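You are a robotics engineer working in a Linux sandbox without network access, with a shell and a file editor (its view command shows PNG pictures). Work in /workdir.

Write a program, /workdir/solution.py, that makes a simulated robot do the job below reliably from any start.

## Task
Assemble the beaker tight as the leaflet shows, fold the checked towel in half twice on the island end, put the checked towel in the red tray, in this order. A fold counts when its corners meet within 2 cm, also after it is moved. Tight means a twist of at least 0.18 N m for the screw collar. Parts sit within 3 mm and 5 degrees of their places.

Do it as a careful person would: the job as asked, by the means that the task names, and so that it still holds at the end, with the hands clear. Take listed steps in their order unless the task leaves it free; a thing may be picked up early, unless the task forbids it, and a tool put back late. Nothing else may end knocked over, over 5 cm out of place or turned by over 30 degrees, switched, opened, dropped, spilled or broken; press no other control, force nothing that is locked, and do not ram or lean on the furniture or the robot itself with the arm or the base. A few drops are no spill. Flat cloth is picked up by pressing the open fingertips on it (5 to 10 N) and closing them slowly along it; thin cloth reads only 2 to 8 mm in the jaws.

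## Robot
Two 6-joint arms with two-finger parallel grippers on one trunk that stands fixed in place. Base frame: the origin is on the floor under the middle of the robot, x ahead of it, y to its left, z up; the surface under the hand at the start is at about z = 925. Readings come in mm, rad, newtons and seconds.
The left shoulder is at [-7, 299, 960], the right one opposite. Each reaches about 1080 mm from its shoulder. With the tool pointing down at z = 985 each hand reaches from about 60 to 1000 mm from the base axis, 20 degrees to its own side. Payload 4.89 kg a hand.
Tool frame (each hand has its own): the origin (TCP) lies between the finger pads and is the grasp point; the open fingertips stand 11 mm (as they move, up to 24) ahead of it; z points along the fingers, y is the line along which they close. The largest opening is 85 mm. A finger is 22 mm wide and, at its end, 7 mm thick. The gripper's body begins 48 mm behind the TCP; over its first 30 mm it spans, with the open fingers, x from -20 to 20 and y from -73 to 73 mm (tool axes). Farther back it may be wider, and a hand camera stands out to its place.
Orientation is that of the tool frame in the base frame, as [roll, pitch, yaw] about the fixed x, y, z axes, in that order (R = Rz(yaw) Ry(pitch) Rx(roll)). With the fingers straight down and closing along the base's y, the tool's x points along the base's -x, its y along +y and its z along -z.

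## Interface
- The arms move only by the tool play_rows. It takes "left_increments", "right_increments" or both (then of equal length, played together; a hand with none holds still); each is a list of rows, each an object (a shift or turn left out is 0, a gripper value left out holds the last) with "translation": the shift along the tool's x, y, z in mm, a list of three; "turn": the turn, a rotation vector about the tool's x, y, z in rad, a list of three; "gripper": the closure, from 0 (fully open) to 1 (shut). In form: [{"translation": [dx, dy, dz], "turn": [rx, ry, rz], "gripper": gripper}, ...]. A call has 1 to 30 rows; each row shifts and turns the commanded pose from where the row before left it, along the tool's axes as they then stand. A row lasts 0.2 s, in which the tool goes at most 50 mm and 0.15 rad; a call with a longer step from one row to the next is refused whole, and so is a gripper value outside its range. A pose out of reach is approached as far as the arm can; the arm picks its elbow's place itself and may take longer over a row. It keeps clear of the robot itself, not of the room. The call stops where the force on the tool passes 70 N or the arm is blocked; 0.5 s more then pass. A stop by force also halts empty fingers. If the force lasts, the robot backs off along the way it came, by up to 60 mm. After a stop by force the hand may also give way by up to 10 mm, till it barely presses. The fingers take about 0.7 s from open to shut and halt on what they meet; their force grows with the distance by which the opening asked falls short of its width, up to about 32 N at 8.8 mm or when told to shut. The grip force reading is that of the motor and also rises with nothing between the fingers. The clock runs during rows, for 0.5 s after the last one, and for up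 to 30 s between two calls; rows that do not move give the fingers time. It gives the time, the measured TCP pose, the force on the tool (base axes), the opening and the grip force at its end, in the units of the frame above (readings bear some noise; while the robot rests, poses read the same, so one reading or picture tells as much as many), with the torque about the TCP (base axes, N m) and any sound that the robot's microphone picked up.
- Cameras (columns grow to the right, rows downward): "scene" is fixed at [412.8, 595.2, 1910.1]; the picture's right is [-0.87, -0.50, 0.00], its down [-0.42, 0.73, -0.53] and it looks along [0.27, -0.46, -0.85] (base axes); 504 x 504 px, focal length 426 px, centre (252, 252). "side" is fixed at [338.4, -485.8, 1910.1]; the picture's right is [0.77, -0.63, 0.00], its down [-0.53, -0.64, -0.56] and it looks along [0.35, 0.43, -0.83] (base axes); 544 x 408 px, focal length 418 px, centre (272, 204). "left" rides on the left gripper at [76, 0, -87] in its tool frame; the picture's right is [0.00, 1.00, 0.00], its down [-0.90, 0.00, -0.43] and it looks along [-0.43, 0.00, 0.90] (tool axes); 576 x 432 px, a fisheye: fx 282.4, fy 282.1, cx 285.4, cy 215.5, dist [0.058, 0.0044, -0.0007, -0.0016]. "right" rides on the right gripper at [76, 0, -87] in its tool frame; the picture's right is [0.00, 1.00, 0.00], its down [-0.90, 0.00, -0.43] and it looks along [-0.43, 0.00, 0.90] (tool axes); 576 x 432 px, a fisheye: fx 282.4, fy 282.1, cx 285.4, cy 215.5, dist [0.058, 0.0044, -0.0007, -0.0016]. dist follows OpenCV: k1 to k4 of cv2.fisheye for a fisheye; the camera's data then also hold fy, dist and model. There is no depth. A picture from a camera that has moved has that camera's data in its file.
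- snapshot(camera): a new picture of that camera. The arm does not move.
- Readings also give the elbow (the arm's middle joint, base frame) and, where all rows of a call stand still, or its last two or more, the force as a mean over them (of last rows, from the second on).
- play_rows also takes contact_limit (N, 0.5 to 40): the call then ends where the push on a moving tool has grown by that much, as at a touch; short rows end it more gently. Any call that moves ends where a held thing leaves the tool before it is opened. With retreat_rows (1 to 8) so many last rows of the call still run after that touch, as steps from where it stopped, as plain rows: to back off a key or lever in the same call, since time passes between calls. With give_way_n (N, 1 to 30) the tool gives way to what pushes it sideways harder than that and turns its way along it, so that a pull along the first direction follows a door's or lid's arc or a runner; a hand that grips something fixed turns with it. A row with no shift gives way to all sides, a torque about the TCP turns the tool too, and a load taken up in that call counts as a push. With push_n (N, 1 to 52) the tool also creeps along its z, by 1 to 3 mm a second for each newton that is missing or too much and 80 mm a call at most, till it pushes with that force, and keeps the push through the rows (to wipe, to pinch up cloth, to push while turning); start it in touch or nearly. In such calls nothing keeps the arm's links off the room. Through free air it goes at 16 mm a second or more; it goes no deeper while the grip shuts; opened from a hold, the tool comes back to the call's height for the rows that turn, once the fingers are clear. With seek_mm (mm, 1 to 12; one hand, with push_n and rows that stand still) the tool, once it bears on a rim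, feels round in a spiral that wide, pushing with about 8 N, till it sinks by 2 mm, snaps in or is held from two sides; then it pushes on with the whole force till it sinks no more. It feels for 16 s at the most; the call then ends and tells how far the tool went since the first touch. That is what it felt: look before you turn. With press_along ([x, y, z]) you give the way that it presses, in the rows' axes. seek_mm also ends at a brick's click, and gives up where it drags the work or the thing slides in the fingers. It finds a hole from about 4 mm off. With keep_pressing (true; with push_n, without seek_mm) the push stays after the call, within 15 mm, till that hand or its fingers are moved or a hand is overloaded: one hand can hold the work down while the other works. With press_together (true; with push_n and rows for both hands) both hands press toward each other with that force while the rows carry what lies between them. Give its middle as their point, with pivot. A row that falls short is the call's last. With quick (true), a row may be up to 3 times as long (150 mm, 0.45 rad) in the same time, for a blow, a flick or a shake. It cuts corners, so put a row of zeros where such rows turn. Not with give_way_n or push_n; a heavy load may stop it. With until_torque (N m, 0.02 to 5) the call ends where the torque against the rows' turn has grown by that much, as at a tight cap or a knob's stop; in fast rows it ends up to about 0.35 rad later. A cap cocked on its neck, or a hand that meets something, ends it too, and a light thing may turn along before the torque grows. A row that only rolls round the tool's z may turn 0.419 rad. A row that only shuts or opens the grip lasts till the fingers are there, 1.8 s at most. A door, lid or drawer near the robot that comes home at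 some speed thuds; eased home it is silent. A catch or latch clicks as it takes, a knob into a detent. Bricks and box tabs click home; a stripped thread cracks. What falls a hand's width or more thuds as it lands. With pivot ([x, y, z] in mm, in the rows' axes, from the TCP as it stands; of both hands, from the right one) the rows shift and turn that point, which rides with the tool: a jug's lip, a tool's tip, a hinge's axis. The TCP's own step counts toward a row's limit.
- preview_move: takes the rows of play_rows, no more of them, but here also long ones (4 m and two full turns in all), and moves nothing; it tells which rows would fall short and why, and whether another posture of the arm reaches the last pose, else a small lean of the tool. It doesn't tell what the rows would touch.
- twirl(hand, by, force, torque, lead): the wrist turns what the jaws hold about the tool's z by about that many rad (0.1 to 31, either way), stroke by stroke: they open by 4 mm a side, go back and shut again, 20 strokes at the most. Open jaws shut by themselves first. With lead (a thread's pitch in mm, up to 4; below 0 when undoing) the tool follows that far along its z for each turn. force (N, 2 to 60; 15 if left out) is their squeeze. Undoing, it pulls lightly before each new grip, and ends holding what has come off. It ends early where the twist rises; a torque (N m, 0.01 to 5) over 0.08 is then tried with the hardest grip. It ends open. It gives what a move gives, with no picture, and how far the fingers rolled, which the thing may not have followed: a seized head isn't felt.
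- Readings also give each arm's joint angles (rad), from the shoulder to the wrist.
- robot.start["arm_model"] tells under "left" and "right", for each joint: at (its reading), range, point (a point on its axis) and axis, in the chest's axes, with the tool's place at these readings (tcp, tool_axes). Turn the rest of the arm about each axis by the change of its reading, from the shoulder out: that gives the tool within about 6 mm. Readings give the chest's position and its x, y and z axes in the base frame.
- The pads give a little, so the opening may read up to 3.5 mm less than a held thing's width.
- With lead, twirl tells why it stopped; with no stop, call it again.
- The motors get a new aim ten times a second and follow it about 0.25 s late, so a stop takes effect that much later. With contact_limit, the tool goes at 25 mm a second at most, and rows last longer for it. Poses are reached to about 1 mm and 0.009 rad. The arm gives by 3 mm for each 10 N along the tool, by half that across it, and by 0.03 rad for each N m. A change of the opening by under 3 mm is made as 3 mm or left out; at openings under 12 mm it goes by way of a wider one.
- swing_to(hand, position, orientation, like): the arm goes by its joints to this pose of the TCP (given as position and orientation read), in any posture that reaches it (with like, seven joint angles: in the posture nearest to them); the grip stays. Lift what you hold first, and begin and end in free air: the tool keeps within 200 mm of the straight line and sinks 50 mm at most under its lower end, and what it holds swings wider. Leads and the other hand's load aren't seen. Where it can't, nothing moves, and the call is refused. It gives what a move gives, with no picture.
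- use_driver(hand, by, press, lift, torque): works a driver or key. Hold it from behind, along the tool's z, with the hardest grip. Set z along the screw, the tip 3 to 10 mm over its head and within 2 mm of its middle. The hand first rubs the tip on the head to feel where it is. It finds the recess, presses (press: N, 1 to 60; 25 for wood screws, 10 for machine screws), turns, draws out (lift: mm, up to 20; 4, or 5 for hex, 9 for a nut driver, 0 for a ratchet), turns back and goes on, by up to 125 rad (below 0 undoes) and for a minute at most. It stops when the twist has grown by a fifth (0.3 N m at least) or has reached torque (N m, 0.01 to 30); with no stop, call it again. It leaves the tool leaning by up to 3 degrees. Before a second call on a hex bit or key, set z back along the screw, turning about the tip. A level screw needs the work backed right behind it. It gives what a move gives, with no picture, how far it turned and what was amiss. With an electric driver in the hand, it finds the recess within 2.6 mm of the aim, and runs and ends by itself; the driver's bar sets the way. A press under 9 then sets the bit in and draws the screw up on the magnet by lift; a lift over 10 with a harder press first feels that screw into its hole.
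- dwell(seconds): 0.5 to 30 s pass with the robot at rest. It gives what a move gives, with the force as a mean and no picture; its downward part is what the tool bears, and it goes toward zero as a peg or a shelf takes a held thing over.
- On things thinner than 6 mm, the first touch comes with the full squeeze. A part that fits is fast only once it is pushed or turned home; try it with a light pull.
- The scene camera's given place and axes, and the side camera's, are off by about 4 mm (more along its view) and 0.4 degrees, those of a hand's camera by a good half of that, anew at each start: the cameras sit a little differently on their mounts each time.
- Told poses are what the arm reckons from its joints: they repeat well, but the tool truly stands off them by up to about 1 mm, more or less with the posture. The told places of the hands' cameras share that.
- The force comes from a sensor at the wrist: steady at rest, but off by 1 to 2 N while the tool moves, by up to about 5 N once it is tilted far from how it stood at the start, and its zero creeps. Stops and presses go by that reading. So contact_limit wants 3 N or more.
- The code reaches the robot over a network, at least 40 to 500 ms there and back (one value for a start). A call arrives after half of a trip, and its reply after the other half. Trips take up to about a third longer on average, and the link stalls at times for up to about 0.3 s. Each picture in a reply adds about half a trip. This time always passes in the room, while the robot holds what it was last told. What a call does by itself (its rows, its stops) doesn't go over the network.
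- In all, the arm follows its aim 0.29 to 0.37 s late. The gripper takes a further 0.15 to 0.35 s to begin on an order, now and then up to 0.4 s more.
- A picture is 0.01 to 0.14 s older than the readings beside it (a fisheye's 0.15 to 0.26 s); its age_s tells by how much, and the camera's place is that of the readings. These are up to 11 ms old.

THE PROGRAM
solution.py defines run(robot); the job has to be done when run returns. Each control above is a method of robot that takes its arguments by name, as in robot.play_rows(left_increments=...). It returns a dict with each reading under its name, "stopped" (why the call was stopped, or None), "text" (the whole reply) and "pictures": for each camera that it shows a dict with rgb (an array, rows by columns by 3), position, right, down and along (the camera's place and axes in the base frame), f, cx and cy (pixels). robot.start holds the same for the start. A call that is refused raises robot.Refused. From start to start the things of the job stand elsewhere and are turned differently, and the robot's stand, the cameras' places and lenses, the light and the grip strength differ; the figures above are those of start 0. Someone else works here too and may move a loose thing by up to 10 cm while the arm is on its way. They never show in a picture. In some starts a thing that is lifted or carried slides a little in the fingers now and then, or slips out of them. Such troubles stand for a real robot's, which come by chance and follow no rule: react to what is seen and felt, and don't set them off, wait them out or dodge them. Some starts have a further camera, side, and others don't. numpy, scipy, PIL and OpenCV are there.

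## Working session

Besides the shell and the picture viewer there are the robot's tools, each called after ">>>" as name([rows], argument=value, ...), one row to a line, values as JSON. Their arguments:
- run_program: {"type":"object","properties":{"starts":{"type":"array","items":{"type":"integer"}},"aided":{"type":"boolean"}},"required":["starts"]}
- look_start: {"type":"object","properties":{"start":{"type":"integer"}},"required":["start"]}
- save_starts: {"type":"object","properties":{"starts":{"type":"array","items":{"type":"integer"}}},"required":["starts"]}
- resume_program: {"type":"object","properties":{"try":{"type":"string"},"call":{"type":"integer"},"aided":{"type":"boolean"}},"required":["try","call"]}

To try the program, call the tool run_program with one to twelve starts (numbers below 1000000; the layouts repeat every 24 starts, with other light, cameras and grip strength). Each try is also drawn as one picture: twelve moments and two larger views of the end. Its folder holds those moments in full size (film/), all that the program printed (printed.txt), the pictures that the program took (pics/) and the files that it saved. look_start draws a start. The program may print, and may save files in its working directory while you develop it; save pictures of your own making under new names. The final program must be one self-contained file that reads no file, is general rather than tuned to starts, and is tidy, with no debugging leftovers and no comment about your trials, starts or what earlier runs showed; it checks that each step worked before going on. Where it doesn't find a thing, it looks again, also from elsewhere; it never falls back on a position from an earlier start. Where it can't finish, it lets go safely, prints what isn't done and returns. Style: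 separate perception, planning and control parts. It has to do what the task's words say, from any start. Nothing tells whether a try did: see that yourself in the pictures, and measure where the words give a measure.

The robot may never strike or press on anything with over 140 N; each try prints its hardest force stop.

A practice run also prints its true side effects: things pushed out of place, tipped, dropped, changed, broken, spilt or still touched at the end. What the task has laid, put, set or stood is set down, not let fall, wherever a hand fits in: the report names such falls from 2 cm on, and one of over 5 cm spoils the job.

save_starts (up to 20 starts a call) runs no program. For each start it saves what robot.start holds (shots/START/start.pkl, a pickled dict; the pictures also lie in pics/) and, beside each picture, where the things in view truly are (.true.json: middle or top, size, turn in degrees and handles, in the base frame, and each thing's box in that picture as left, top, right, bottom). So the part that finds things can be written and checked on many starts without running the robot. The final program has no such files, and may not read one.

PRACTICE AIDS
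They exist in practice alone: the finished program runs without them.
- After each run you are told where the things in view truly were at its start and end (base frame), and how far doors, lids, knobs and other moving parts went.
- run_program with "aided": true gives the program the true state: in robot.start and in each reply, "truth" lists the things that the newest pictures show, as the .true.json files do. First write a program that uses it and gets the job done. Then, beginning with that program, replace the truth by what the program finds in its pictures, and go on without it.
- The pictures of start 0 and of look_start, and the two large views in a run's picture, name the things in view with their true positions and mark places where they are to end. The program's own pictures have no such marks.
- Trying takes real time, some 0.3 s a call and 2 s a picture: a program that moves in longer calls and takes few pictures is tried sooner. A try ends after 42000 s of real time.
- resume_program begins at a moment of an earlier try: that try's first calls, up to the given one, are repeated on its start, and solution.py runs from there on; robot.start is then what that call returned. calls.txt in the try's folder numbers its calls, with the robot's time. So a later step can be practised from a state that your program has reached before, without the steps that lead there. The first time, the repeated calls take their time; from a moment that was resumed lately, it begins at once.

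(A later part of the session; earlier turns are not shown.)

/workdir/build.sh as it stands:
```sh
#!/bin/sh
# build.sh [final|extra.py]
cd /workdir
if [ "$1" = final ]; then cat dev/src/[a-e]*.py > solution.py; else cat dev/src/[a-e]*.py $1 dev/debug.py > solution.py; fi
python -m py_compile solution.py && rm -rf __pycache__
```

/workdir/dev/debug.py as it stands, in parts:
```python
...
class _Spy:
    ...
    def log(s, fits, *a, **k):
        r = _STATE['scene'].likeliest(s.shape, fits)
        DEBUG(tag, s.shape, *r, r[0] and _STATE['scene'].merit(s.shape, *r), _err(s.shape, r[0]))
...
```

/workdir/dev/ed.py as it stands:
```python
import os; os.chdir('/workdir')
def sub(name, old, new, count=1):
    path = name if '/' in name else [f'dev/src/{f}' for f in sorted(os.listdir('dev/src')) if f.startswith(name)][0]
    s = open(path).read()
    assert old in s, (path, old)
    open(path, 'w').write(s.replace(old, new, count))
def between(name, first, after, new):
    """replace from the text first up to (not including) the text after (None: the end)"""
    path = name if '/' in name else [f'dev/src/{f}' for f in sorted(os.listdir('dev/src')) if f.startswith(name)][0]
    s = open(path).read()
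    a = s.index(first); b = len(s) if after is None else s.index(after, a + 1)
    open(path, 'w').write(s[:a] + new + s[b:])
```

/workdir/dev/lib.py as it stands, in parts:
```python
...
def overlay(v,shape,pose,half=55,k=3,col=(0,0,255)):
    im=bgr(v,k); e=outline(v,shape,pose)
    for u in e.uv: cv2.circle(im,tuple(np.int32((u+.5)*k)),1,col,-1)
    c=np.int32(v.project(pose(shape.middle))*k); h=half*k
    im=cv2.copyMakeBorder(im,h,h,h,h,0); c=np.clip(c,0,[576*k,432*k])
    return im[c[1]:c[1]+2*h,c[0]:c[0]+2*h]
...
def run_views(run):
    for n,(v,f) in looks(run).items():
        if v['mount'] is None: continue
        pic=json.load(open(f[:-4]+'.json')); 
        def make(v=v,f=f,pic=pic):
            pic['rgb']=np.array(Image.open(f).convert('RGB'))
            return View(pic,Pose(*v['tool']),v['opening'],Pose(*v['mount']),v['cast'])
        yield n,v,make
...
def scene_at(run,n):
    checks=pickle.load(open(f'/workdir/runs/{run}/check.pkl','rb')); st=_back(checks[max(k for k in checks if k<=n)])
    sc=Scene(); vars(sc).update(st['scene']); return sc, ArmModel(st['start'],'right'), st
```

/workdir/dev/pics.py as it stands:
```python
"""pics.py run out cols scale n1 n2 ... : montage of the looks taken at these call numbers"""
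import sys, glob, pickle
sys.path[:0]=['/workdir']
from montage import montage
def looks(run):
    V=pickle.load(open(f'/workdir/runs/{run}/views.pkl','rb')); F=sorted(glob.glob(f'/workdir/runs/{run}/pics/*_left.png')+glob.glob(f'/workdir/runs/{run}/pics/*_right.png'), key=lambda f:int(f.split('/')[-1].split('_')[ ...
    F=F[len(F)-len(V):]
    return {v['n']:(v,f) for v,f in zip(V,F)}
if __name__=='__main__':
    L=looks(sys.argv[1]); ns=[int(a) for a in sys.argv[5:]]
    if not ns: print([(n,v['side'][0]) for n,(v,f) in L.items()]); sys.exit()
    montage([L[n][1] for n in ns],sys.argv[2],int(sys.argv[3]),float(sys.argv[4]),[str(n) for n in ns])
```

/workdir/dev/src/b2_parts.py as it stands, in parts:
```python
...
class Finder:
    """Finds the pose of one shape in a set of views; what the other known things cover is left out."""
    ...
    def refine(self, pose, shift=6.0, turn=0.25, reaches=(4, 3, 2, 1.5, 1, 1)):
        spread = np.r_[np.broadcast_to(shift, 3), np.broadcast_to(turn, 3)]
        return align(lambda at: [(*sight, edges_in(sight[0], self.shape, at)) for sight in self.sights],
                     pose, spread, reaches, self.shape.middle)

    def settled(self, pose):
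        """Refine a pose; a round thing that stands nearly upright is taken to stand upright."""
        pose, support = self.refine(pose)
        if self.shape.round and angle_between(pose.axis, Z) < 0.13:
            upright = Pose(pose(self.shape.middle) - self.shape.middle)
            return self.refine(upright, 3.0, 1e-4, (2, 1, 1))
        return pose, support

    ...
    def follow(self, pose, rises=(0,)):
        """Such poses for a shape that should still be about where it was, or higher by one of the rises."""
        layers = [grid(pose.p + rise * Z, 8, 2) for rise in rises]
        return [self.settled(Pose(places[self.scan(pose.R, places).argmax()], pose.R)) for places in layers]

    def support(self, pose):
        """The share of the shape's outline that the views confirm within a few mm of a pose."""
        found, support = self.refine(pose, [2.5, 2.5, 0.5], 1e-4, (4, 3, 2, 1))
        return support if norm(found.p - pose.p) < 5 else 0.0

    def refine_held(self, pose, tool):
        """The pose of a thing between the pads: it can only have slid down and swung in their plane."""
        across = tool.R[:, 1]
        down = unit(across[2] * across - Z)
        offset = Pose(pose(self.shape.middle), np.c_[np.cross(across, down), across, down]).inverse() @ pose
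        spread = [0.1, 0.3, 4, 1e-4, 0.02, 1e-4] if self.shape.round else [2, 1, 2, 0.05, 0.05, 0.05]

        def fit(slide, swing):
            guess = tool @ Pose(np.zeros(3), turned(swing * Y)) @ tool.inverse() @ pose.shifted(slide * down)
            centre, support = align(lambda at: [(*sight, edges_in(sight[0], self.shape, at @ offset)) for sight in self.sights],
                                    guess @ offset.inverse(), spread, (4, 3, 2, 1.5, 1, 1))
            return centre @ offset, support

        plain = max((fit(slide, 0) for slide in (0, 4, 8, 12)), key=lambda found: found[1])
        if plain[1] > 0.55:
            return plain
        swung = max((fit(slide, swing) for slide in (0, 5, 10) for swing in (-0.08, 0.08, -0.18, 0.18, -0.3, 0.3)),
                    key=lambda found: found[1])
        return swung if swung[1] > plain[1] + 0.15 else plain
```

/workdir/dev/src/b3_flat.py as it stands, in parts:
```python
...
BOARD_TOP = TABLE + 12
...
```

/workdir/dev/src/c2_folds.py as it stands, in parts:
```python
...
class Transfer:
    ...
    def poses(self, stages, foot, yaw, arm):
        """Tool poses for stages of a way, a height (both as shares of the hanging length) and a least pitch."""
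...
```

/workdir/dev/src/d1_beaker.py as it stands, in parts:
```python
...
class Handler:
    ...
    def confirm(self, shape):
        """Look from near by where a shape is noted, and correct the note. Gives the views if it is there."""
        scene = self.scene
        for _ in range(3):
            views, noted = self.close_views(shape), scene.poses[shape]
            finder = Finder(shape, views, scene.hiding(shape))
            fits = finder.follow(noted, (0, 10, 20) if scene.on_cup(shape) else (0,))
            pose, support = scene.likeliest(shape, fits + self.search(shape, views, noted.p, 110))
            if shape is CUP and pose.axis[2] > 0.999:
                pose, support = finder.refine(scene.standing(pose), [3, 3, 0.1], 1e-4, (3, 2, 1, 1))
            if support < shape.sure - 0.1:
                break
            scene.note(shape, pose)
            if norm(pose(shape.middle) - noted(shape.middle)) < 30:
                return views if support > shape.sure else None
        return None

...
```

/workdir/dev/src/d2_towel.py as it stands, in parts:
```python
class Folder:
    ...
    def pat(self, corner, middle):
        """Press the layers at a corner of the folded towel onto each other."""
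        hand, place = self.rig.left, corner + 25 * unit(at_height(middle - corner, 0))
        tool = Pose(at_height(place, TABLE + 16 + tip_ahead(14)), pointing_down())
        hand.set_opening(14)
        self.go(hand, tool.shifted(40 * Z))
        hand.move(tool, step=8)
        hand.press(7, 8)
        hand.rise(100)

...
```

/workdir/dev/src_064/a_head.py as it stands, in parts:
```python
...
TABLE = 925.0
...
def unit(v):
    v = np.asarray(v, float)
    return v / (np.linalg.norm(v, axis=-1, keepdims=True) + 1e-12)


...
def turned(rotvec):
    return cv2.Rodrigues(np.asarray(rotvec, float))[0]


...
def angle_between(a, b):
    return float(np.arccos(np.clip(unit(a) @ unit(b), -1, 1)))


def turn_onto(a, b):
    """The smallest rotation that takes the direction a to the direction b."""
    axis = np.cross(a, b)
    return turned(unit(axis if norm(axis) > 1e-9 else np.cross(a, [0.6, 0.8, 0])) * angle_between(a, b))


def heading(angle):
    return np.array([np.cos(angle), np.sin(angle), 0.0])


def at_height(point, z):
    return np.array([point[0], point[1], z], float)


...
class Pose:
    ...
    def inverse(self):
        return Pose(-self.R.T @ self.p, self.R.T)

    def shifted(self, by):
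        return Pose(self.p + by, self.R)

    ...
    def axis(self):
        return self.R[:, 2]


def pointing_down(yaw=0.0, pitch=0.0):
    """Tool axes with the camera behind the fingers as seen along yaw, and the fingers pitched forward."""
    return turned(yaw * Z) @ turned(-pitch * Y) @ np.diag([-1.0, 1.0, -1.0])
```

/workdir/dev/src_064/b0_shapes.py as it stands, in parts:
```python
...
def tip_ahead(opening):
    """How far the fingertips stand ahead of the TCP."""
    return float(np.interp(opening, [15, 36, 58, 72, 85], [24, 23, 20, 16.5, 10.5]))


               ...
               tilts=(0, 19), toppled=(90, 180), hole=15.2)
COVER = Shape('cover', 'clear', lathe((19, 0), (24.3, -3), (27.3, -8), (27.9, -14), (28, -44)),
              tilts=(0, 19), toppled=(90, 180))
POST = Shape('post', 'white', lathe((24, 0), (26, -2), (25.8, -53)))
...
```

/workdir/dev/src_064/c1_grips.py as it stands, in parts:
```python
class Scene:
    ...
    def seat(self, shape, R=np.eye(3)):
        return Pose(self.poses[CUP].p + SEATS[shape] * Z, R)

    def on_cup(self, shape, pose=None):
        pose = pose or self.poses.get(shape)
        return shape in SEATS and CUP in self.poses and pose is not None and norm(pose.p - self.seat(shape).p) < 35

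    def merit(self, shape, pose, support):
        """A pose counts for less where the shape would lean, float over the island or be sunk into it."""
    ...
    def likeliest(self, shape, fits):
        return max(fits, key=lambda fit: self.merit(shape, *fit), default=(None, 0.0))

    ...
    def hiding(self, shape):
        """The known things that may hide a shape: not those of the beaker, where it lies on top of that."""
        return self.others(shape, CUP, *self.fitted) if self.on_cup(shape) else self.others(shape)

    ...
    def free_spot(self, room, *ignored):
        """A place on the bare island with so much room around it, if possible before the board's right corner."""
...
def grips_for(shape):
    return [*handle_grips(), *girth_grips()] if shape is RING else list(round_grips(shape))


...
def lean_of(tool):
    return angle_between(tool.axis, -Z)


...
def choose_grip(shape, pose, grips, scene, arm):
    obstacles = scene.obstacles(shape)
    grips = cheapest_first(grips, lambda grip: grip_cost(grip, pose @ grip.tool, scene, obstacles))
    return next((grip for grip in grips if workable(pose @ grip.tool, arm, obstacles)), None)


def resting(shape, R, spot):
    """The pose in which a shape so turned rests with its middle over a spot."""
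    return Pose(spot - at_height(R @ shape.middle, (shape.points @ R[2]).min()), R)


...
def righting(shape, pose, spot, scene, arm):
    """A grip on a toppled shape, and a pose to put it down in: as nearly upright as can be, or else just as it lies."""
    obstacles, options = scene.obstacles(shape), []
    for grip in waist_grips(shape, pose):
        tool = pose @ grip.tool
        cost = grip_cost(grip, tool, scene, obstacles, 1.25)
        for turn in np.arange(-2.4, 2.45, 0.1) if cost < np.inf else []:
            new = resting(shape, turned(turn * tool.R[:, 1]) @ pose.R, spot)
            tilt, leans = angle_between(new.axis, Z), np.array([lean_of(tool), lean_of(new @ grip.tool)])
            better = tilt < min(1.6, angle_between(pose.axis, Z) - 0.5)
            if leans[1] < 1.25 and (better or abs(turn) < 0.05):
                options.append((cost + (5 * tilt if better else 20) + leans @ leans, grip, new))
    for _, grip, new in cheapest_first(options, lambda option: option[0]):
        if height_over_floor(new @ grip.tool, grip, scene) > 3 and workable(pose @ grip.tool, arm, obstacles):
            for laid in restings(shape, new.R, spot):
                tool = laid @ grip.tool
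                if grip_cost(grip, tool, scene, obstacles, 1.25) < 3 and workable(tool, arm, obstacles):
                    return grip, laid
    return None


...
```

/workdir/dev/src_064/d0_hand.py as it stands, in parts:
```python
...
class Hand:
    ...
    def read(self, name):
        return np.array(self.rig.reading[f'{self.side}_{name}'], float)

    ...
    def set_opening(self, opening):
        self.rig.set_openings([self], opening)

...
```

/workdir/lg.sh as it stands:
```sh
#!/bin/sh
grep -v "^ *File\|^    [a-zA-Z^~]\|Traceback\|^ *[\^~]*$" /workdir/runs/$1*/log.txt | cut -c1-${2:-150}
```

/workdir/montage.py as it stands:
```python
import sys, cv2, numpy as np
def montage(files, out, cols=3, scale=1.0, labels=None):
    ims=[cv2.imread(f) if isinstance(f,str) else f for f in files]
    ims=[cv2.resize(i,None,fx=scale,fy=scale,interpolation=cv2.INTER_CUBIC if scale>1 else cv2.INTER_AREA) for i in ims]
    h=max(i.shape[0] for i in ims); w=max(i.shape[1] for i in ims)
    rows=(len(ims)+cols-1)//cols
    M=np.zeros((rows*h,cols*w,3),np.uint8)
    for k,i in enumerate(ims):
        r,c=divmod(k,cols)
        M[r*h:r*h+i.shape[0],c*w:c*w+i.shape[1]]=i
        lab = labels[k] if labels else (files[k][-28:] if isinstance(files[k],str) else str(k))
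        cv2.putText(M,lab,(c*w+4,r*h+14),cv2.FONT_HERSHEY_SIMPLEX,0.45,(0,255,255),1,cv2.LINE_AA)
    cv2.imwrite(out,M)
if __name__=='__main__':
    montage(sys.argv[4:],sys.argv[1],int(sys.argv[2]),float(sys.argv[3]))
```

View /workdir/v/a.png

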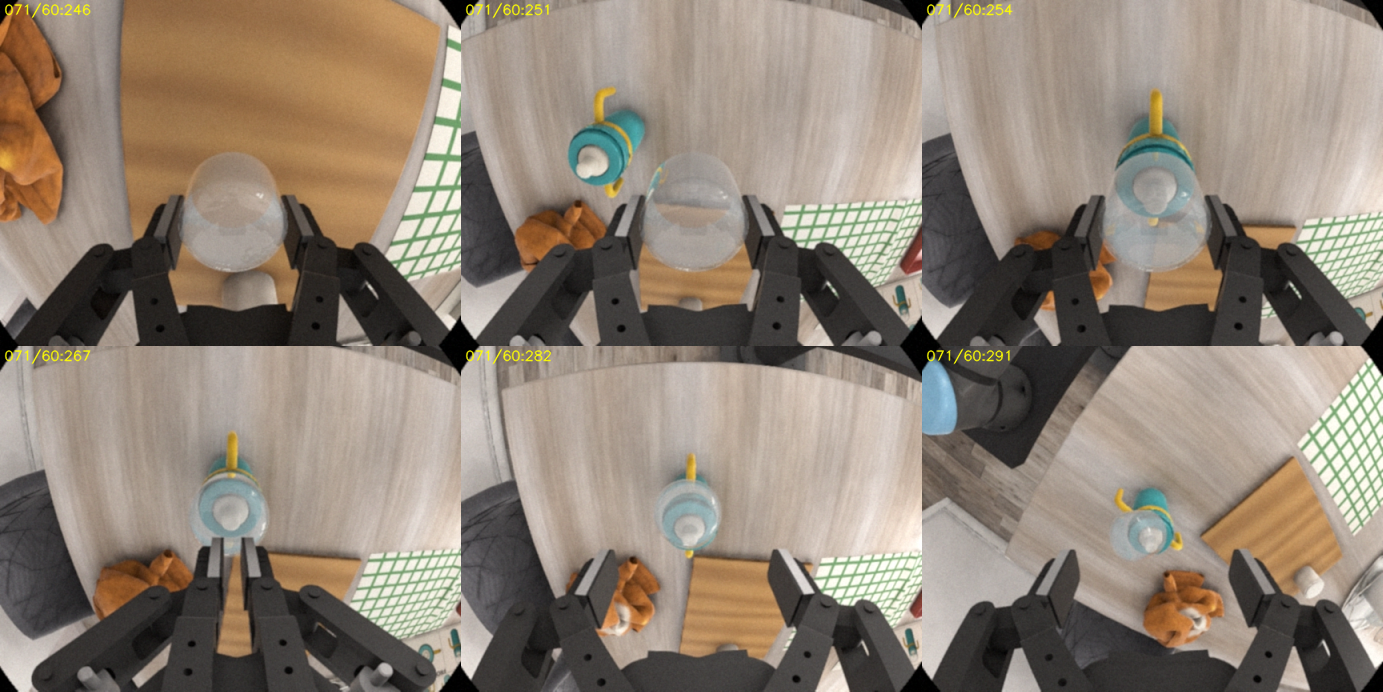

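```bash
cd /workdir && cat > dev/t42.py <<'EOF'
import glob,re,sys,collections
import numpy as np
rows=collections.defaultdict(list)
for d in sorted(d for r in sys.argv[1:] for d in glob.glob(f'/workdir/runs/{r}_start*')):
    prev=None
    for l in open(d+'/log.txt'):
        m=re.match(r'\s*(\d+)\s+\S+\s+held (.*?) (\d\.\d+) moved \[(.*?)\] \[(.*?)\] err \[(.*?)\] truetilt (\d+)',l)
        if m:
            n,shape,sup,mv,tr,er,tt=m.groups(); mv=np.array(mv.split(),float); er=np.array(er.split(),float)
            if int(tt)<15 and abs(er).max()<30 and (abs(mv[2])>2 or abs(er[2])>2): print(d.split('/')[-1],n,shape,sup,'moved',mv[2],'err',er[2])
            rows[shape].append(er[2])
print({k:len(v) for k,v in rows.items()})
EOF
python dev/t42.py 061 064 071 | grep -v "handle ring"; echo; for f in runs/064_*/log.txt runs/071_*/log.txt; do awk '/CHECK tighten/{p=1} /CHECK close_cover/{p=0} p' $f | grep -E "lowered|snap|support cover" | head -5 | awk '{printf "%s ", ($3=="support"? "S"$5 : ($3=="lowered"? "L"$4 : "snap"))}'; echo -n "| "; done
```

```text
061_start4 254 cover 0.66 moved 3.5 err -4.8
061_start4 257 cover 0.60 moved -0.8 err -3.4
061_start4 302 cover 0.55 moved -0.1 err -3.6
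061_start4 304 cover 0.55 moved -0.2 err -3.5
061_start4 307 cover 0.63 moved 0.3 err -3.8
061_start4 310 cover 0.53 moved -0.1 err -3.0
061_start6 277 cover 0.62 moved 4.2 err -3.8
061_start6 280 cover 0.62 moved -0.9 err -3.3
061_start8 172 spout 0.65 moved 4.1 err 1.1
061_start8 305 cover 0.56 moved 3.1 err -2.0
061_start8 310 cover 0.54 moved 0.3 err -3.2
061_start8 313 cover 0.71 moved -0.3 err -2.2
064_start11 308 cover 0.69 moved -2.4 err 0.9
064_start25 241 cover 0.65 moved 3.7 err -3.5
064_start25 244 cover 0.64 moved -0.3 err -3.3
064_start26 295 cover 0.69 moved 2.6 err -3.4
064_start27 286 cover 0.68 moved 3.9 err -3.8
064_start27 289 cover 0.67 moved -0.7 err -3.2
064_start29 328 cover 0.57 moved 3.8 err -4.0
064_start29 330 cover 0.58 moved -0.2 err -3.9
064_start29 333 cover 0.70 moved -0.3 err -3.3
064_start29 336 cover 0.63 moved -0.3 err -4.1
064_start31 261 cover 0.62 moved 3.1 err -4.4
064_start31 263 cover 0.63 moved 0.0 err -4.4
064_start31 266 cover 0.67 moved -0.1 err -4.0
064_start31 269 cover 0.72 moved -0.8 err -3.9
064_start34 36 cup 0.26 moved 1.6 err -3.2
064_start36 317 cover 0.72 moved 3.3 err -2.8
064_start36 320 cover 0.66 moved -0.2 err -3.0
064_start36 364 cover 0.70 moved -1.4 err 2.3
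064_start37 291 cover 0.73 moved 3.8 err -3.3
064_start37 294 cover 0.64 moved -0.2 err -2.4
064_start9 37 cup 0.47 moved 2.4 err -2.9
064_start9 40 cup 0.64 moved -0.2 err -2.4
064_start9 134 spout 0.65 moved 3.2 err -0.0
064_start9 261 cover 0.66 moved 3.9 err -4.2
064_start9 264 cover 0.59 moved -1.0 err -3.2
071_start51 37 cup 0.39 moved 1.5 err -2.1
071_start52 62 cup 0.52 moved 1.5 err -3.3
071_start52 292 cover 0.70 moved 3.9 err -3.9
071_start52 295 cover 0.61 moved -0.8 err -3.3
071_start53 252 cover 0.56 moved 3.4 err -4.1
071_start53 255 cover 0.70 moved -0.5 err -3.1
071_start54 243 cover 0.67 moved 4.0 err -3.6
071_start55 253 cover 0.65 moved 2.9 err -4.1
071_start55 256 cover 0.65 moved -0.7 err -3.3
071_start56 291 cover 0.58 moved 3.5 err -3.8
071_start56 293 cover 0.55 moved -0.2 err -3.5
071_start56 296 cover 0.56 moved 0.0 err -3.9
071_start56 299 cover 0.67 moved -0.7 err -3.2
071_start57 245 cover 0.65 moved 4.6 err -3.9
071_start57 248 cover 0.59 moved -0.8 err -2.6
071_start58 109 spout 0.33 moved 3.1 err 0.8
071_start59 245 cover 0.70 moved 4.7 err -2.5
071_start59 248 cover 0.68 moved -0.4 err -2.7
071_start60 254 cover 0.57 moved 3.6 err -4.4
071_start61 259 cover 0.74 moved 3.6 err -4.3
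071_start61 261 cover 0.73 moved -0.1 err -4.2
071_start61 264 cover 0.65 moved -0.3 err -3.7
071_start61 267 cover 0.65 moved -0.8 err -4.1
071_start72 345 cover 0.45 moved 4.1 err -2.9
071_start72 347 cover 0.44 moved -0.2 err -2.7
071_start72 350 cover 0.63 moved 0.2 err -3.6
071_start72 353 cover 0.61 moved -0.7 err -2.3

S0.67 L7.14 snap S0.53 L6.68 | S0.68 L-2.89 snap | S0.65 L-2.89 snap | S0.69 L1.40 snap | S0.59 L-2.85 snap | S0.60 L1.27 snap | | S0.77 L6.63 snap S0.68 L2.63 | S0.64 L-0.30 snap | S0.52 L-2.85 snap | S0.67 L0.30 S0.55 snap | S0.69 L-2.65 S0.48 snap | S0.67 L2.12 S0.63 snap | S0.60 S0.49 L-1.57 S0.29 L0.25 | S0.58 L1.17 S0.58 snap | S0.62 L0.82 S0.64 snap | S0.55 L-3.58 S0.39 snap | S0.67 L5.16 S0.61 snap | S0.75 L-1.93 S0.48 snap | S0.72 L1.44 S0.29 snap S0.24 | S0.66 L1.23 S0.60 snap | S0.56 L1.89 S0.59 snap | 
```

```bash
cd /workdir && cat > dev/t43.py <<'EOF'
exec(open('/workdir/dev/lib.py').read())
import re
ims=[]
for d in sorted(glob.glob('/workdir/runs/071_start*')):
    ns=[int(l.split()[0]) for l in open(d+'/log.txt') if ' held cover' in l and 'truetilt 0' in l][:4]
    L={n:(v,m) for n,v,m in run_views(d.split('/')[-1])}
    for n in ns[1:4:1]:
        v=L[n][1](); t=L[n][0]['truth']['spout cover']
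        pose=Pose(np.array(t['centre'])+22*Z); f=Finder(COVER,[v])
        out=[f.refine(pose.shifted(-s*Z),[0.5,0.5,0.01],1e-4,(2,1,1))[1] for s in (-6,-4,-2,0,2,4,6,8,10)]
        print(d[-7:],n,np.round(out,2),v.tool.inverse()(pose.p).round(1))
        if len(ims)<12 and n!=ns[1]: ims.append(overlay(v,COVER,pose,95,2))
montage([im[:,:,::-1] for im in ims[:8]],'/workdir/v/a.png',4,1)
EOF
python dev/t43.py
```

```text
start51 242 [0.12 0.13 0.16 0.69 0.31 0.68 0.33 0.15 0.13] [-0.4 -0.7 -9.4]
start51 245 [0.1  0.11 0.1  0.6  0.24 0.54 0.18 0.1  0.08] [-0.2 -0.3 -9.7]
start51 248 [0.15 0.08 0.25 0.48 0.34 0.58 0.21 0.15 0.21] [-0.2 -0.1 -9.9]
start52 289 [0.15 0.15 0.14 0.63 0.23 0.61 0.44 0.2  0.12] [-0.5  0.5 -8.8]
start52 292 [0.14 0.12 0.12 0.64 0.25 0.67 0.24 0.11 0.13] [ 0.  -0.3 -8.8]
start52 295 [0.1  0.11 0.16 0.4  0.27 0.53 0.28 0.19 0.15] [-0.7 -0.1 -9. ]
start54 240 [0.13 0.17 0.56 0.49 0.44 0.61 0.19 0.13 0.11] [ 1.   0.1 -7.8]
start54 243 [0.14 0.12 0.5  0.59 0.35 0.63 0.17 0.1  0.11] [ 0.6 -0.  -7.7]
start54 998 [0.17 0.2  0.16 0.48 0.43 0.41 0.23 0.13 0.12] [-0.7 -0.3 -8.9]
start56 293 [0.12 0.14 0.46 0.52 0.33 0.29 0.13 0.09 0.07] [ 1.4  0.3 -9.6]
start56 296 [0.09 0.08 0.12 0.52 0.2  0.49 0.2  0.07 0.1 ] [ 0.6  0.5 -9.8]
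start56 299 [0.13 0.13 0.72 0.36 0.52 0.28 0.13 0.16 0.19] [ 1.1  0.6 -9.9]
start57 242 [0.18 0.15 0.17 0.58 0.44 0.44 0.26 0.19 0.16] [-0.  -0.4 -9. ]
start57 245 [0.09 0.13 0.32 0.58 0.27 0.62 0.2  0.15 0.17] [ 0.1 -0.5 -8.9]
start57 248 [0.14 0.16 0.5  0.3  0.55 0.37 0.17 0.23 0.24] [ 0.3 -0.6 -8.4]
start59 242 [0.11 0.14 0.35 0.61 0.38 0.67 0.26 0.14 0.14] [-0.5 -0.6 -7.5]
start60 248 [0.19 0.19 0.18 0.21 0.61 0.47 0.58 0.45 0.23] [ -0.5  -0.5 -10.2]
start60 251 [0.15 0.15 0.18 0.61 0.36 0.48 0.5  0.19 0.17] [  0.2  -0.3 -10.2]
start60 254 [0.15 0.12 0.14 0.39 0.28 0.47 0.43 0.26 0.15] [-0.1 -0.8 -9.9]
start61 261 [0.18 0.22 0.16 0.73 0.37 0.7  0.35 0.22 0.25] [  0.3  -0.1 -10.4]
start61 264 [0.12 0.15 0.16 0.63 0.26 0.62 0.23 0.14 0.13] [  0.2   0.3 -10.2]
start61 267 [0.14 0.15 0.2  0.56 0.3  0.66 0.34 0.22 0.26] [  0.1   0.1 -11. ]
start72 347 [0.09 0.16 0.49 0.42 0.4  0.17 0.12 0.11 0.11] [ 2.  -0.6 -8.2]
```

View /workdir/v/a.png

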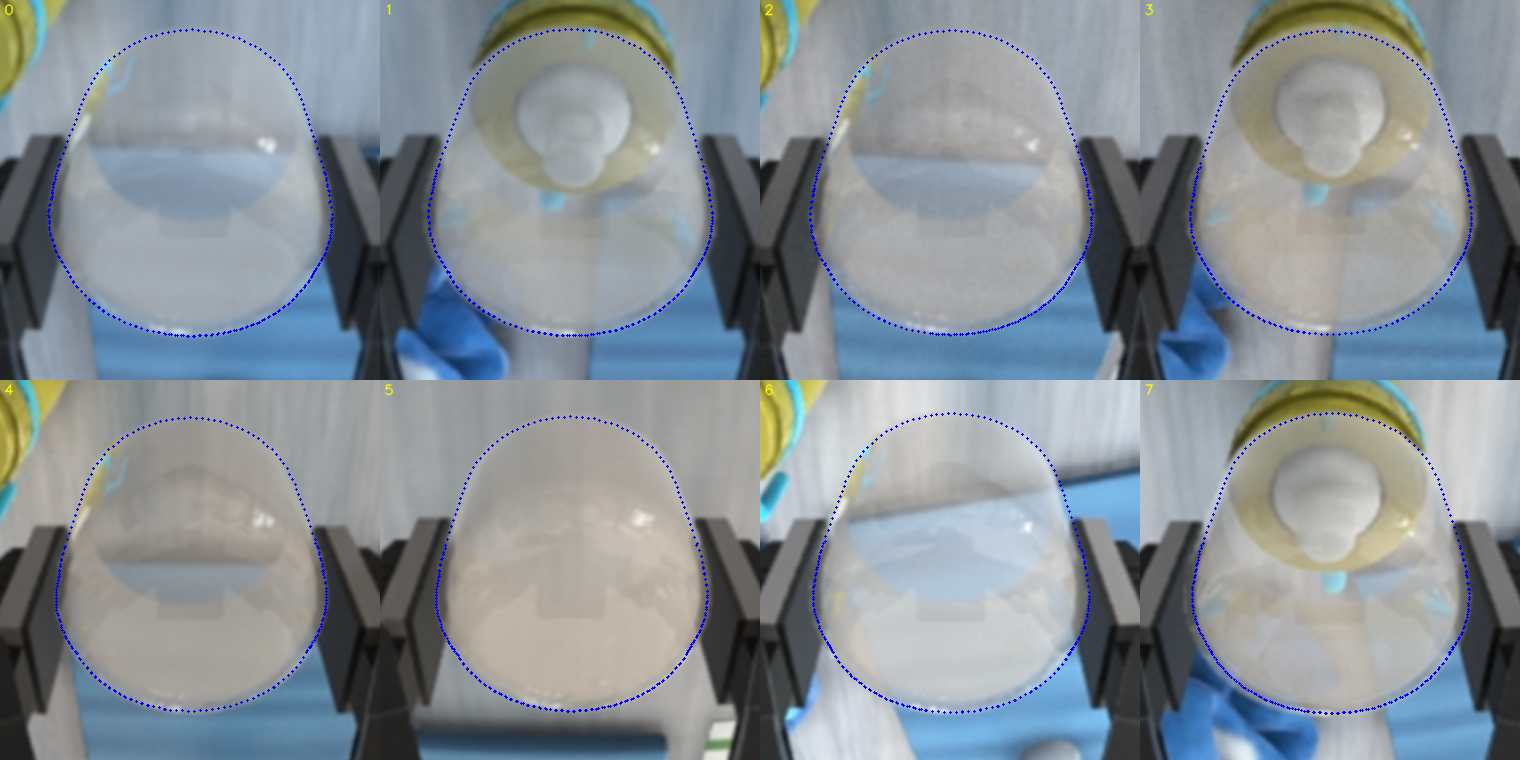

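```bash
cd /workdir && python - <<'EOF'
import sys; sys.path.insert(0,'dev')
from ed import *
sub('b2','''        plain = max((fit(slide, 0) for slide in (0, 4, 8, 12)), key=lambda found: found[1])
''','''        slid = [fit(slide, 0) for slide in (0, 4, 8, 12)]
        plain = next(found for found in slid if found[1] >= 0.72 * max(support for _, support in slid))
''')
sub('d2','''corner + 25 * unit(at_height(middle - corner, 0))
        tool = Pose(at_height(place, TABLE + 16 + tip_ahead(14)), pointing_down())
        hand.set_opening(14)
''','''corner + 34 * unit(at_height(middle - corner, 0))
        tool = Pose(at_height(place, TABLE + 16 + tip_ahead(28)), pointing_down())
        hand.set_opening(28)
''')
EOF
./lg.sh 071_start54 150 | awk '$1>=296 && $1<=1012' | grep -E "take |put down|TROUBLE|!!|held|lowered" | sed 's/stopped in row/row/; s/; the commanded pose is now the measured one//; s/(right hand)//' | cut -c1-140; echo; ./lg.sh 071_start72 170 | awk '$1>=140 && $1<=260' | grep -E "take |put down|TROUBLE|!!|held|lowered|search"| cut -c1-140
```

```text
 316  565.0   held cover 0.37 moved [2.2 0.  2.2] [ 0.   0.9 -0. ] err [-1.  -0.5  0.1] truetilt 179
 316  565.0 take cover opening 55.20 lean 44.86 Fz 0.10
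 320  578.9   held cover 0.61 moved [-0.8 -0.   0.3] [ 0.   0.2 -0. ] err [-0.3 -0.5  0.4] truetilt 66
 324  584.3   lowered 0.25
 326  587.3 put down [ 429.5 -388.7  969.9] tilt 63
 353  640.1   held cover 0.43 moved [ 1.5 -0.   1.6] [-0.  -0.2  0. ] err [-0.3  0.7 -0.4] truetilt 180
 353  640.1 take cover opening 55.60 lean 44.69 Fz 2.00
 357  652.8   held cover 0.28 moved [ 1.2  0.2 -0.5] [ 0.   0.1 -0. ] err [ 1.5 -1.2  0.7] truetilt 67
 361  658.4   lowered -0.77
 363  661.4 put down [ 427.7 -361.2  968.8] tilt 65
 391  720.3   held cover 0.58 moved [ 0.2 -0.2  0.2] [ 0.  -0.7  0. ] err [-0.2 -0.6 -0.1] truetilt 180
 391  720.3 take cover opening 54.70 lean 46.19 Fz -0.70
 395  734.6   held cover 0.68 moved [ 0.2  0.1 -0.1] [ 0.  -1.3 -0. ] err [0.  0.9 0.2] truetilt 65
 399  740.2   lowered -0.20
 401  743.2 put down [ 435.8 -392.9  969.3] tilt 64
 401  743.2 TROUBLE in fetch the cover cannot be taken as it lies
 428  795.8   held cover 0.70 moved [ 1.5 -0.2 -0.5] [-0.  -0.5 -0. ] err [ 1.  -0.4  2. ] truetilt 178
 428  795.8 take cover opening 55.20 lean 70.60 Fz -2.60
 432  808.4   held cover 0.46 moved [ 0.6 -0.2  0.5] [ 0.  -1.1  0. ] err [-0.1  1.3  0.2] truetilt 63
 436  813.9   lowered 1.11
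 438  817.2 put down [ 456.2 -388.9  969.5] tilt 64
 466  872.6   held cover 0.48 moved [1.7 0.2 1.8] [-0.  -0.9  0. ] err [-0.3  0.2 -0.5] truetilt 180
 466  872.6 take cover opening 55.20 lean 43.45 Fz 2.00
 467  872.6   !! row 7 : the held thing left the tool; the commanded pose is now the heard: thud
 467  874.8 TROUBLE in put_down a move was stopped: row 7 : the held thing left the tool; the commanded pose is now the measure
 488  915.6   held cover 0.51 moved [2.1 0.2 2.3] [-0.  -0.2  0. ] err [-0.2  0.3 -0.6] truetilt 180
 488  915.6 take cover opening 54.70 lean 43.03 Fz 1.80
 492  927.2   held cover 0.38 moved [-0.4  0.3  0.2] [-0.   0.2  0. ] err [0.2 0.7 0.2] truetilt 69
 496  932.9   lowered -0.67
 498  935.9 put down [ 427.7 -361.3  969. ] tilt 65
 525  992.3   held cover 0.30 moved [1.8 0.1 1.8] [ 0.  -0.4 -0. ] err [-0.7 -0.4 -0.6] truetilt 180
 525  992.3 take cover opening 54.70 lean 44.03 Fz 0.10
 529 1006.6   held cover 0.52 moved [-0.7 -0.2  0.3] [ 0.  -1.6 -0. ] err [-0.4 -0.3  0. ] truetilt 67
 533 1012.3   lowered -0.89
 535 1015.3 put down [ 429.3 -388.9  969.1] tilt 65
 562 1071.3   held cover 0.45 moved [0.6 0.2 0.6] [ 0.  -0.4 -0. ] err [-0.9  0.2  0.1] truetilt 179
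 562 1071.3 take cover opening 55.60 lean 46.58 Fz -0.20
 567 1087.2   held cover 0.40 moved [ 0.  -0.4  0. ] [-0.  -1.1  0. ] err [1.8 1.9 1.2] truetilt 63
 571 1092.7   lowered -0.34
 573 1095.7 put down [ 429.  -388.6  969.1] tilt 64
 600 1147.8   held cover 0.39 moved [0.5 0.1 0.5] [-0.   0.2  0. ] err [-0.4  1.1  0.8] truetilt 179
 600 1147.8 take cover opening 55.60 lean 45.82 Fz 1.60
 601 1147.8   !! row 30 : the held thing left the tool; the commanded pose is now th heard: thud
 601 1155.0 TROUBLE in put_down a move was stopped: row 30 : the held thing left the tool; the commanded pose is now the measur
 627 1208.1 TROUBLE in take the fingers have missed the cover
 647 1249.0 TROUBLE in take the fingers have missed the cover
 669 1291.7   held cover 0.64 moved [0.1 0.1 0.1] [-0.   0.1  0. ] err [-0.   0.1  0.1] truetilt 180
 669 1291.7 take cover opening 55.60 lean 46.01 Fz 2.20
 673 1305.5   held cover 0.54 moved [ 0.1  0.3 -0. ] [-0.  -0.4  0. ] err [ 0.9 -0.7 -0.1] truetilt 66
 677 1311.0   lowered 0.50
 679 1314.5 put down [ 428.4 -360.4  968.5] tilt 66
 707 1373.9   held cover 0.34 moved [-0.4  0.1  1.1] [ 0.  -3.9 -0. ] err [ 0.  -0.2  0.4] truetilt 179
 707 1373.9 take cover opening 54.70 lean 46.89 Fz 0.10
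 709 1381.0   !! row 22 : the held thing left the tool; the commanded pose is now th heard: thud
 709 1385.8 TROUBLE in put_down a move was stopped: row 22 : the held thing left the tool; the commanded pose is now the measur
 735 1446.7 TROUBLE in take the fingers have missed the cover
 756 1485.7   held cover 0.41 moved [0.  0.2 0.1] [-0.   0.4  0. ] err [-0.6 -0.1  0.8] truetilt 180
 756 1485.7 take cover opening 55.60 lean 36.10 Fz 0.90
 760 1499.6   held cover 0.51 moved [ 0.9  0.2 -0.3] [-0.   2.8  0. ] err [ 0.7 -0.2  0.4] truetilt 76
 764 1505.1   lowered 0.52
 766 1508.1 put down [ 421.3 -375.6  961.6] tilt 78
 793 1564.6   held cover 0.40 moved [ 1.8 -0.2  1.8] [ 0.  -1.8 -0. ] err [-1.  -0.9  0. ] truetilt 180
 793 1564.6 take cover opening 55.60 lean 45.63 Fz -0.30
 797 1579.3   held cover 0.60 moved [-0.8 -0.2  0.3] [ 0. -2. -0.] err [0.4 0.5 0.6] truetilt 66
 801 1584.6   lowered 0.88
 803 1587.9 put down [ 429.5 -388.6  970.2] tilt 62
 829 1640.1   held cover 0.41 moved [2.  0.2 2.1] [-0.  -0.1  0. ] err [-0.5  0.3 -0.2] truetilt 180
 829 1640.1 take cover opening 55.60 lean 44.00 Fz 1.90
 833 1652.6   held cover 0.38 moved [-0.2  0.4  0.1] [-0.   0.2  0. ] err [-0.1 -0.2  0.6] truetilt 67
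 837 1658.2   lowered 0.31
 839 1661.3 put down [ 427.6 -361.4  969. ] tilt 65
 866 1717.7   held cover 0.31 moved [ 1.5 -0.   1.5] [ 0. -1. -0.] err [-1.1 -1.6 -0.7] truetilt 178
 866 1717.7 take cover opening 55.60 lean 45.08 Fz -0.20
 870 1732.1   held cover 0.64 moved [-1.5  0.5  0.6] [ 0.  -2.2 -0. ] err [0.1 0.3 0. ] truetilt 66
 874 1737.6   lowered -0.09
 876 1740.6 put down [ 429.5 -388.8  969.8] tilt 63
 876 1740.6 TROUBLE in fetch the cover cannot be taken as it lies
 903 1793.9   held cover 0.41 moved [1.8 0.2 1.9] [ 0.  -0.3 -0. ] err [-0.3  0.  -0.7] truetilt 180
 903 1793.9 take cover opening 55.20 lean 43.50 Fz 1.80
 907 1806.6   held cover 0.40 moved [-0.2  0.5  0.1] [-0.  0.  0.] err [-0.1 -0.3  0.1] truetilt 68
 911 1812.3   lowered -0.05
 913 1815.4 put down [ 427.5 -361.6  969.1] tilt 65
 941 1874.3   held cover 0.23 moved [0.6 0.4 0.6] [-0.  -0.6  0. ] err [-0.7 -0.2 -0.3] truetilt 180
 941 1874.3 take cover opening 55.20 lean 46.32 Fz -0.10
 943 1881.3   !! row 27 : the held thing left the tool; the commanded pose is now th
 943 1887.2 TROUBLE in put_down a move was stopped: row 27 : the held thing left the tool; the commanded pose is now the measur
 969 1934.3   held cover 0.71 moved [ 0.  -0.4 -0.2] [ 0.  -0.4 -0. ] err [-0.5  0.6  0.6] truetilt 90
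 969 1934.3 take cover opening 55.60 lean 17.42 Fz -0.90
 973 1945.5   held cover 0.54 moved [0.  0.1 0.1] [ 0. -1. -0.] err [ 1.2  0.9 -0.3] truetilt 27
 975 1948.7   lowered -0.42
 977 1951.8 put down [ 440.7 -384.   976.8] tilt 27
 998 1988.6   held cover 0.62 moved [0.1 0.1 0.5] [0.  0.3 0. ] err [-0.8  0.3 -0.2] truetilt 0
 998 1988.6 take cover opening 55.60 lean 0.18 Fz -0.60
1000 1989.8   held cover 0.59 moved [0.  0.1 0.3] [0.  0.5 0. ] err [-0.8  0.3  0.2] truetilt 0
1003 1994.2   held cover 0.68 moved [ 0.   0.1 -0.9] [0.  0.6 0. ] err [-0.5 -0.3  1.3] truetilt 0
1006 1997.7   held cover 0.70 moved [ 0.1  0.  -1.6] [-0.   3.6 -0. ] err [-0.5 -0.   0.7] truetilt 0
1010 2003.0   lowered 4.07

 141  265.7   search screw collar [ 589.9 -374.9  960.5] tilt 0 0.64 0.64 err [ 0.9 -0.9  1.7] truetilt 0
 154  286.0   held screw collar 0.58 moved [0.1 0.2 0.7] [-0. -1.  0.] err [ 1.  -0.1 -0.5] truetilt 0
 154  286.0 take screw collar opening 56.30 lean 0.29 Fz -0.70
 155  286.0   !! stopped in row 5 (right hand): the held thing left the tool; the commanded pose is now the
 155  288.1 TROUBLE in fit a move was stopped: stopped in row 5 (right hand): the held thing left the tool; the commanded pose is now the me
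 157  289.3   held screw collar 0.03 moved [0.  0.  0.4] [-0. -0.  0.] err [  0.6  -0.3 116.2] truetilt 0
 157  289.3 TROUBLE in fetch the screw collar has slipped
 164  302.9   search screw collar [ 591.2 -373.4  959.4] tilt 8 0.52 0.44 err [ 1.  -0.2  0.8] truetilt 0
 177  322.8   held screw collar 0.59 moved [ 0.  -0.4  0.4] [ 0. -1.  0.] err [ 0.4  0.  -0.2] truetilt 0
 177  322.8 take screw collar opening 56.00 lean 0.09 Fz -0.70
 178  322.8   !! stopped in row 10 (right hand): the held thing left the tool; the commanded pose is now th
 178  326.4 TROUBLE in fit a move was stopped: stopped in row 10 (right hand): the held thing left the tool; the commanded pose is now the m
 180  327.5   held screw collar 0.07 moved [ 0. -0. 10.] [0. 0. 0.] err [-46.1  19.2 136.9] truetilt 0
 180  327.5 TROUBLE in fetch the screw collar has slipped
 189  350.2   search screw collar [ 554.1 -358.7  960.8] tilt 0 0.66 0.66 err [ 0.1 -0.7  2.1] truetilt 0
 196  365.1   search screw collar [ 554.7 -358.4  959.7] tilt 0 0.61 0.61 err [ 0.7 -0.4  1. ] truetilt 0
 210  393.6   held screw collar 0.49 moved [-0.1  0.1 -0. ] [ 0.  -0.1  0. ] err [ 1.1 -0.3  1.2] truetilt 0
 210  393.6 take screw collar opening 57.20 lean 0.24 Fz -0.60
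 211  393.6   !! stopped in row 8 (right hand): the held thing left the tool; the commanded pose is now the heard: thud
 211  396.4 TROUBLE in fit a move was stopped: stopped in row 8 (right hand): the held thing left the tool; the commanded pose is now the me
 213  397.5   held screw collar 0.00 moved [-0. -0. -0.] [-0.  0.  0.] err [-17.6   6.3 142.8] truetilt 0
 213  397.5 TROUBLE in fetch the screw collar has slipped
 221  414.0   search screw collar [ 555.9 -359.3  959.9] tilt 0 0.67 0.67 err [ 0.9 -0.3  1.1] truetilt 0
 235  441.5   held screw collar 0.45 moved [-0.1 -0.4 -0. ] [ 0. -0. -0.] err [ 0.4 -0.7  0.8] truetilt 1
 235  441.5 take screw collar opening 57.20 lean 0.24 Fz -0.90
 238  447.6   held screw collar 0.45 moved [-0.1 -0.4 -0. ] [ 0.  -0.2 -0. ] err [-0.6  0.3  1.1] truetilt 0
 241  451.9   held screw collar 0.45 moved [-0.  -0.3  0. ] [ 0.  -0.3 -0. ] err [-0.6  0.1  0.7] truetilt 0
 245  458.0   lowered 9.12
 249  463.7   held screw collar 0.42 moved [-0.1 -0.2 -1.1] [ 0.   0.6 -0. ] err [-1.6 -0.5  1.9] truetilt 2
 258  480.0   lowered 1.42
```

```bash
cd /workdir && python - <<'EOF'
import sys; sys.path.insert(0,'dev')
from ed import *
sub('c1','''            better = tilt < min(1.6, angle_between(pose.axis, Z) - 0.5)
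''','''            rolls_over = shape is COVER and 0.7 < tilt < 1.57
            better = tilt < min(1.67, angle_between(pose.axis, Z) - 0.5) and not rolls_over
''')
sub('b2','''        """Refine a pose; a round thing that stands nearly upright is taken to stand upright."""
        pose, support = self.refine(pose)
        if self.shape.round and angle_between(pose.axis, Z) < 0.13:
            upright = Pose(pose(self.shape.middle) - self.shape.middle)
            return self.refine(upright, 3.0, 1e-4, (2, 1, 1))
''','''        """Refine a pose; a round thing that stands nearly level, either way up, is taken to stand level."""
        pose, support = self.refine(pose)
        if self.shape.round and abs(pose.axis[2]) > np.cos(0.13):
            level = Pose(pose(self.shape.middle), turn_onto(Z, np.sign(pose.axis[2]) * Z)) @ Pose(-self.shape.middle)
            return self.refine(level, 3.0, 1e-4, (2, 1, 1))
''')
sub('b2','''    def support(self, pose):''','''    def askew(self, seat):
        """Such poses for a shape that hangs slantwise over its seat."""
        pivot = seat(self.shape.middle) - 33 * Z
        slants = [Pose(pivot, turned(0.6 * heading(turn))) @ Pose(-pivot) @ seat for turn in np.arange(0, 6.2, np.pi / 4)]
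        return [fit for slant in slants for fit in self.follow(slant, (0, 8))]

    def support(self, pose):''')
EOF
cat > dev/t44.py <<'EOF'
exec(open('/workdir/dev/lib.py').read())
run='071_start60'
L={n:(v,m) for n,v,m in run_views(run)}
sc,arm,st=scene_at(run,226)
print([n for n in L if 280<n<325])
for ns in ((288,291),(304,307),(310,313),(317,320)):
    views=[L[n][1]() for n in ns]; t=L[ns[-1]][0]['truth']['spout cover']
    sc.poses[COVER]=sc.seat(COVER)
    f=Finder(COVER,views,sc.hiding(COVER)); t0=time.time()
    fits=f.askew(sc.seat(COVER)); fits2=f.follow(sc.seat(COVER),(0,10,20))
    for F in (fits,fits2):
        p,s=sc.likeliest(COVER,F); print(ns,round(s,2),round(sc.merit(COVER,p,s),2),p(COVER.middle)-t['centre'],np.degrees(angle_between(p.axis,Z)).round(),sc.on_cup(COVER,p),round(time.time()-t0,1))
    p,s=sc.likeliest(COVER,fits)
    g=choose_grip(COVER,p,grips_for(COVER),sc,arm); print('  grip',g and np.degrees(lean_of(p@g.tool)))
montage([overlay(v,COVER,p,70,3)[:,:,::-1] for v in views],'/workdir/v/a.png',4,1)
run='071_start54'
sc,arm,st=scene_at(run,218)
for pos in ([488,-485],[406,-337],[700,-300]):
    p=resting(COVER,turned(np.pi*X),np.array([*pos,TABLE if pos[0]<600 else BOARD_TOP])); sc.poses[COVER]=p
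    r=righting(COVER,p,sc.free_spot(130,COVER),sc,arm)
    print(r and (np.degrees(angle_between(r[1].axis,Z)),np.degrees(lean_of(p@r[0].tool)),np.degrees(lean_of(r[1]@r[0].tool))))
    p=r[1]; p=resting(COVER,turn_onto(p.axis,unit(at_height(p.axis,0)))@p.R,at_height(p(COVER.middle),TABLE)); sc.poses[COVER]=p
    r=righting(COVER,p,sc.free_spot(130,COVER),sc,arm)
    print('  ',r and (np.degrees(angle_between(r[1].axis,Z)),np.degrees(lean_of(p@r[0].tool)),np.degrees(lean_of(r[1]@r[0].tool))))
EOF
python dev/t44.py
```

```text
[282, 285, 288, 291, 294, 298, 301, 304, 307, 310, 313, 316, 320, 323]
(288, 291) 0.59 0.51 [-1.47  0.02 -1.16] 38.0 True 0.3
(288, 291) 0.22 0.22 [25.82 -6.21 14.12] 0.0 True 0.3
  grip 37.72345496602047
(304, 307) 0.42 0.34 [1.91 4.38 5.03] 34.0 True 0.2
(304, 307) 0.3 0.22 [7.01 6.04 1.52] 9.0 True 0.3
  grip 34.24835571459185
(310, 313) 0.58 0.5 [-1.23  0.09 -1.13] 37.0 True 0.3
(310, 313) 0.2 0.2 [26.53 -6.11 14.09] 0.0 True 0.3
  grip 37.135618388519624Traceback (most recent call last):
  File "/workdir/dev/t44.py", line 7, in <module>
    views=[L[n][1]() for n in ns]; t=L[ns[-1]][0]['truth']['spout cover']
           ~^^^
KeyError: 317
```

```bash
cd /workdir && sed -i 's/(317,320)/(316,320)/' dev/t44.py && python dev/t44.py | tail -9
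```

```text
(316, 320) 0.57 0.49 [-1.47 -0.41 -1.65] 39.0 True 0.2
(316, 320) 0.23 0.23 [ 7.48 -0.57  2.86] 0.0 True 0.2
  grip 39.29843524712017
(np.float64(94.05633073036844), np.float64(40.10704565929378), np.float64(45.83662361057699))
   (np.float64(4.056330730519669), np.float64(51.56620156181355), np.float64(34.377467707982404))
(np.float64(94.05633073036819), np.float64(28.647889756750875), np.float64(57.29577951315615))
   (np.float64(9.785908680870683), np.float64(28.64788975672237), np.float64(51.56620156181353))
(np.float64(94.05633073036819), np.float64(34.377467708016866), np.float64(51.56620156186525))
   (np.float64(9.785908680870683), np.float64(28.64788975672237), np.float64(51.56620156181353))
```

```bash
cd /workdir && python - <<'EOF'
import sys; sys.path.insert(0,'dev')
from ed import *
sub('d1','''            fits = finder.follow(noted, (0, 10, 20) if scene.on_cup(shape) else (0,))
''','''            fits = finder.follow(noted)
            if scene.on_cup(shape):
                fits += finder.follow(noted, (10, 20)) + finder.askew(scene.seat(shape, noted.R))
''')
EOF
cat > dev/t45.py <<'EOF'
import glob,re,sys,collections
import numpy as np
T=collections.defaultdict(list);F=collections.defaultdict(list)
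for d in sorted(d for r in sys.argv[1:] for d in glob.glob(f'/workdir/runs/{r}_start*')):
    L=open(d+'/log.txt').read().splitlines()
    for i,l in enumerate(L):
        m=re.match(r'\s*(\d+)\s+\S+\s+search (.*?) \[(.*?)\] tilt (\d+) (\S+) (\S+) err \[(.*?)\] truetilt (\d+)',l)
        if m:
            n,shape,p,tilt,sup,mer,er,tt=m.groups(); e=np.abs(np.array(er.split(),float)).max()
            near='near' if 'follow' in L[i-1] else 'far'
            if e<6: T[shape,near].append(float(sup))
            elif e>30: F[shape,near].append(float(sup))
for k in sorted(T):
    print(k,len(T[k]),'true',np.sort(T[k])[:7],'med',np.median(T[k]),'| false',len(F[k]),np.sort(F[k])[::-1][:7])
EOF
python dev/t45.py 061 064 071
```

```text
('cover', 'far') 26 true [0.59 0.62 0.64 0.67 0.68 0.69 0.72] med 0.755 | false 17 [0.49 0.47 0.46 0.44 0.43 0.43 0.43]
('cover', 'near') 68 true [0.55 0.55 0.57 0.57 0.57 0.57 0.58] med 0.66 | false 52 [0.57 0.51 0.47 0.47 0.46 0.45 0.45]
('cup', 'far') 29 true [0.44 0.49 0.49 0.52 0.53 0.53 0.54] med 0.61 | false 0 []
('cup', 'near') 121 true [0.29 0.33 0.35 0.35 0.35 0.36 0.37] med 0.48 | false 1 [0.09]
('handle ring', 'far') 24 true [0.63 0.67 0.69 0.69 0.7  0.71 0.71] med 0.755 | false 0 []
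('handle ring', 'near') 48 true [0.53 0.67 0.67 0.69 0.69 0.71 0.71] med 0.78 | false 0 []
('screw collar', 'far') 26 true [0.65 0.65 0.65 0.69 0.69 0.7  0.71] med 0.76 | false 0 []
('screw collar', 'near') 33 true [0.52 0.55 0.61 0.61 0.63 0.64 0.65] med 0.69 | false 0 []
('spout', 'far') 25 true [0.73 0.74 0.76 0.77 0.78 0.79 0.8 ] med 0.86 | false 0 []
('spout', 'near') 34 true [0.79 0.79 0.79 0.81 0.81 0.81 0.81] med 0.85 | false 0 []
```

```bash
cd /workdir && python - <<'EOF'
import sys; sys.path.insert(0,'dev')
from ed import *
sub('b2','''        plain = next(found for found in slid if found[1] >= 0.72 * max(support for _, support in slid))
''','''        # The inner wall of a clear thing looks just like the outer one a little farther off.
        enough = max(support for _, support in slid) * (0.72 if self.shape.tint == 'clear' else 1)
        plain = next(found for found in slid if found[1] >= enough)
''')
sub('b0','''(27.9, -14), (28, -44)),
              tilts=(0, 19), toppled=(90, 180))''','''(27.9, -14), (28, -44)),
              tilts=(0, 19), toppled=(90, 180), sure=0.48)''')
EOF
./build.sh
```

```text
(no output)
```

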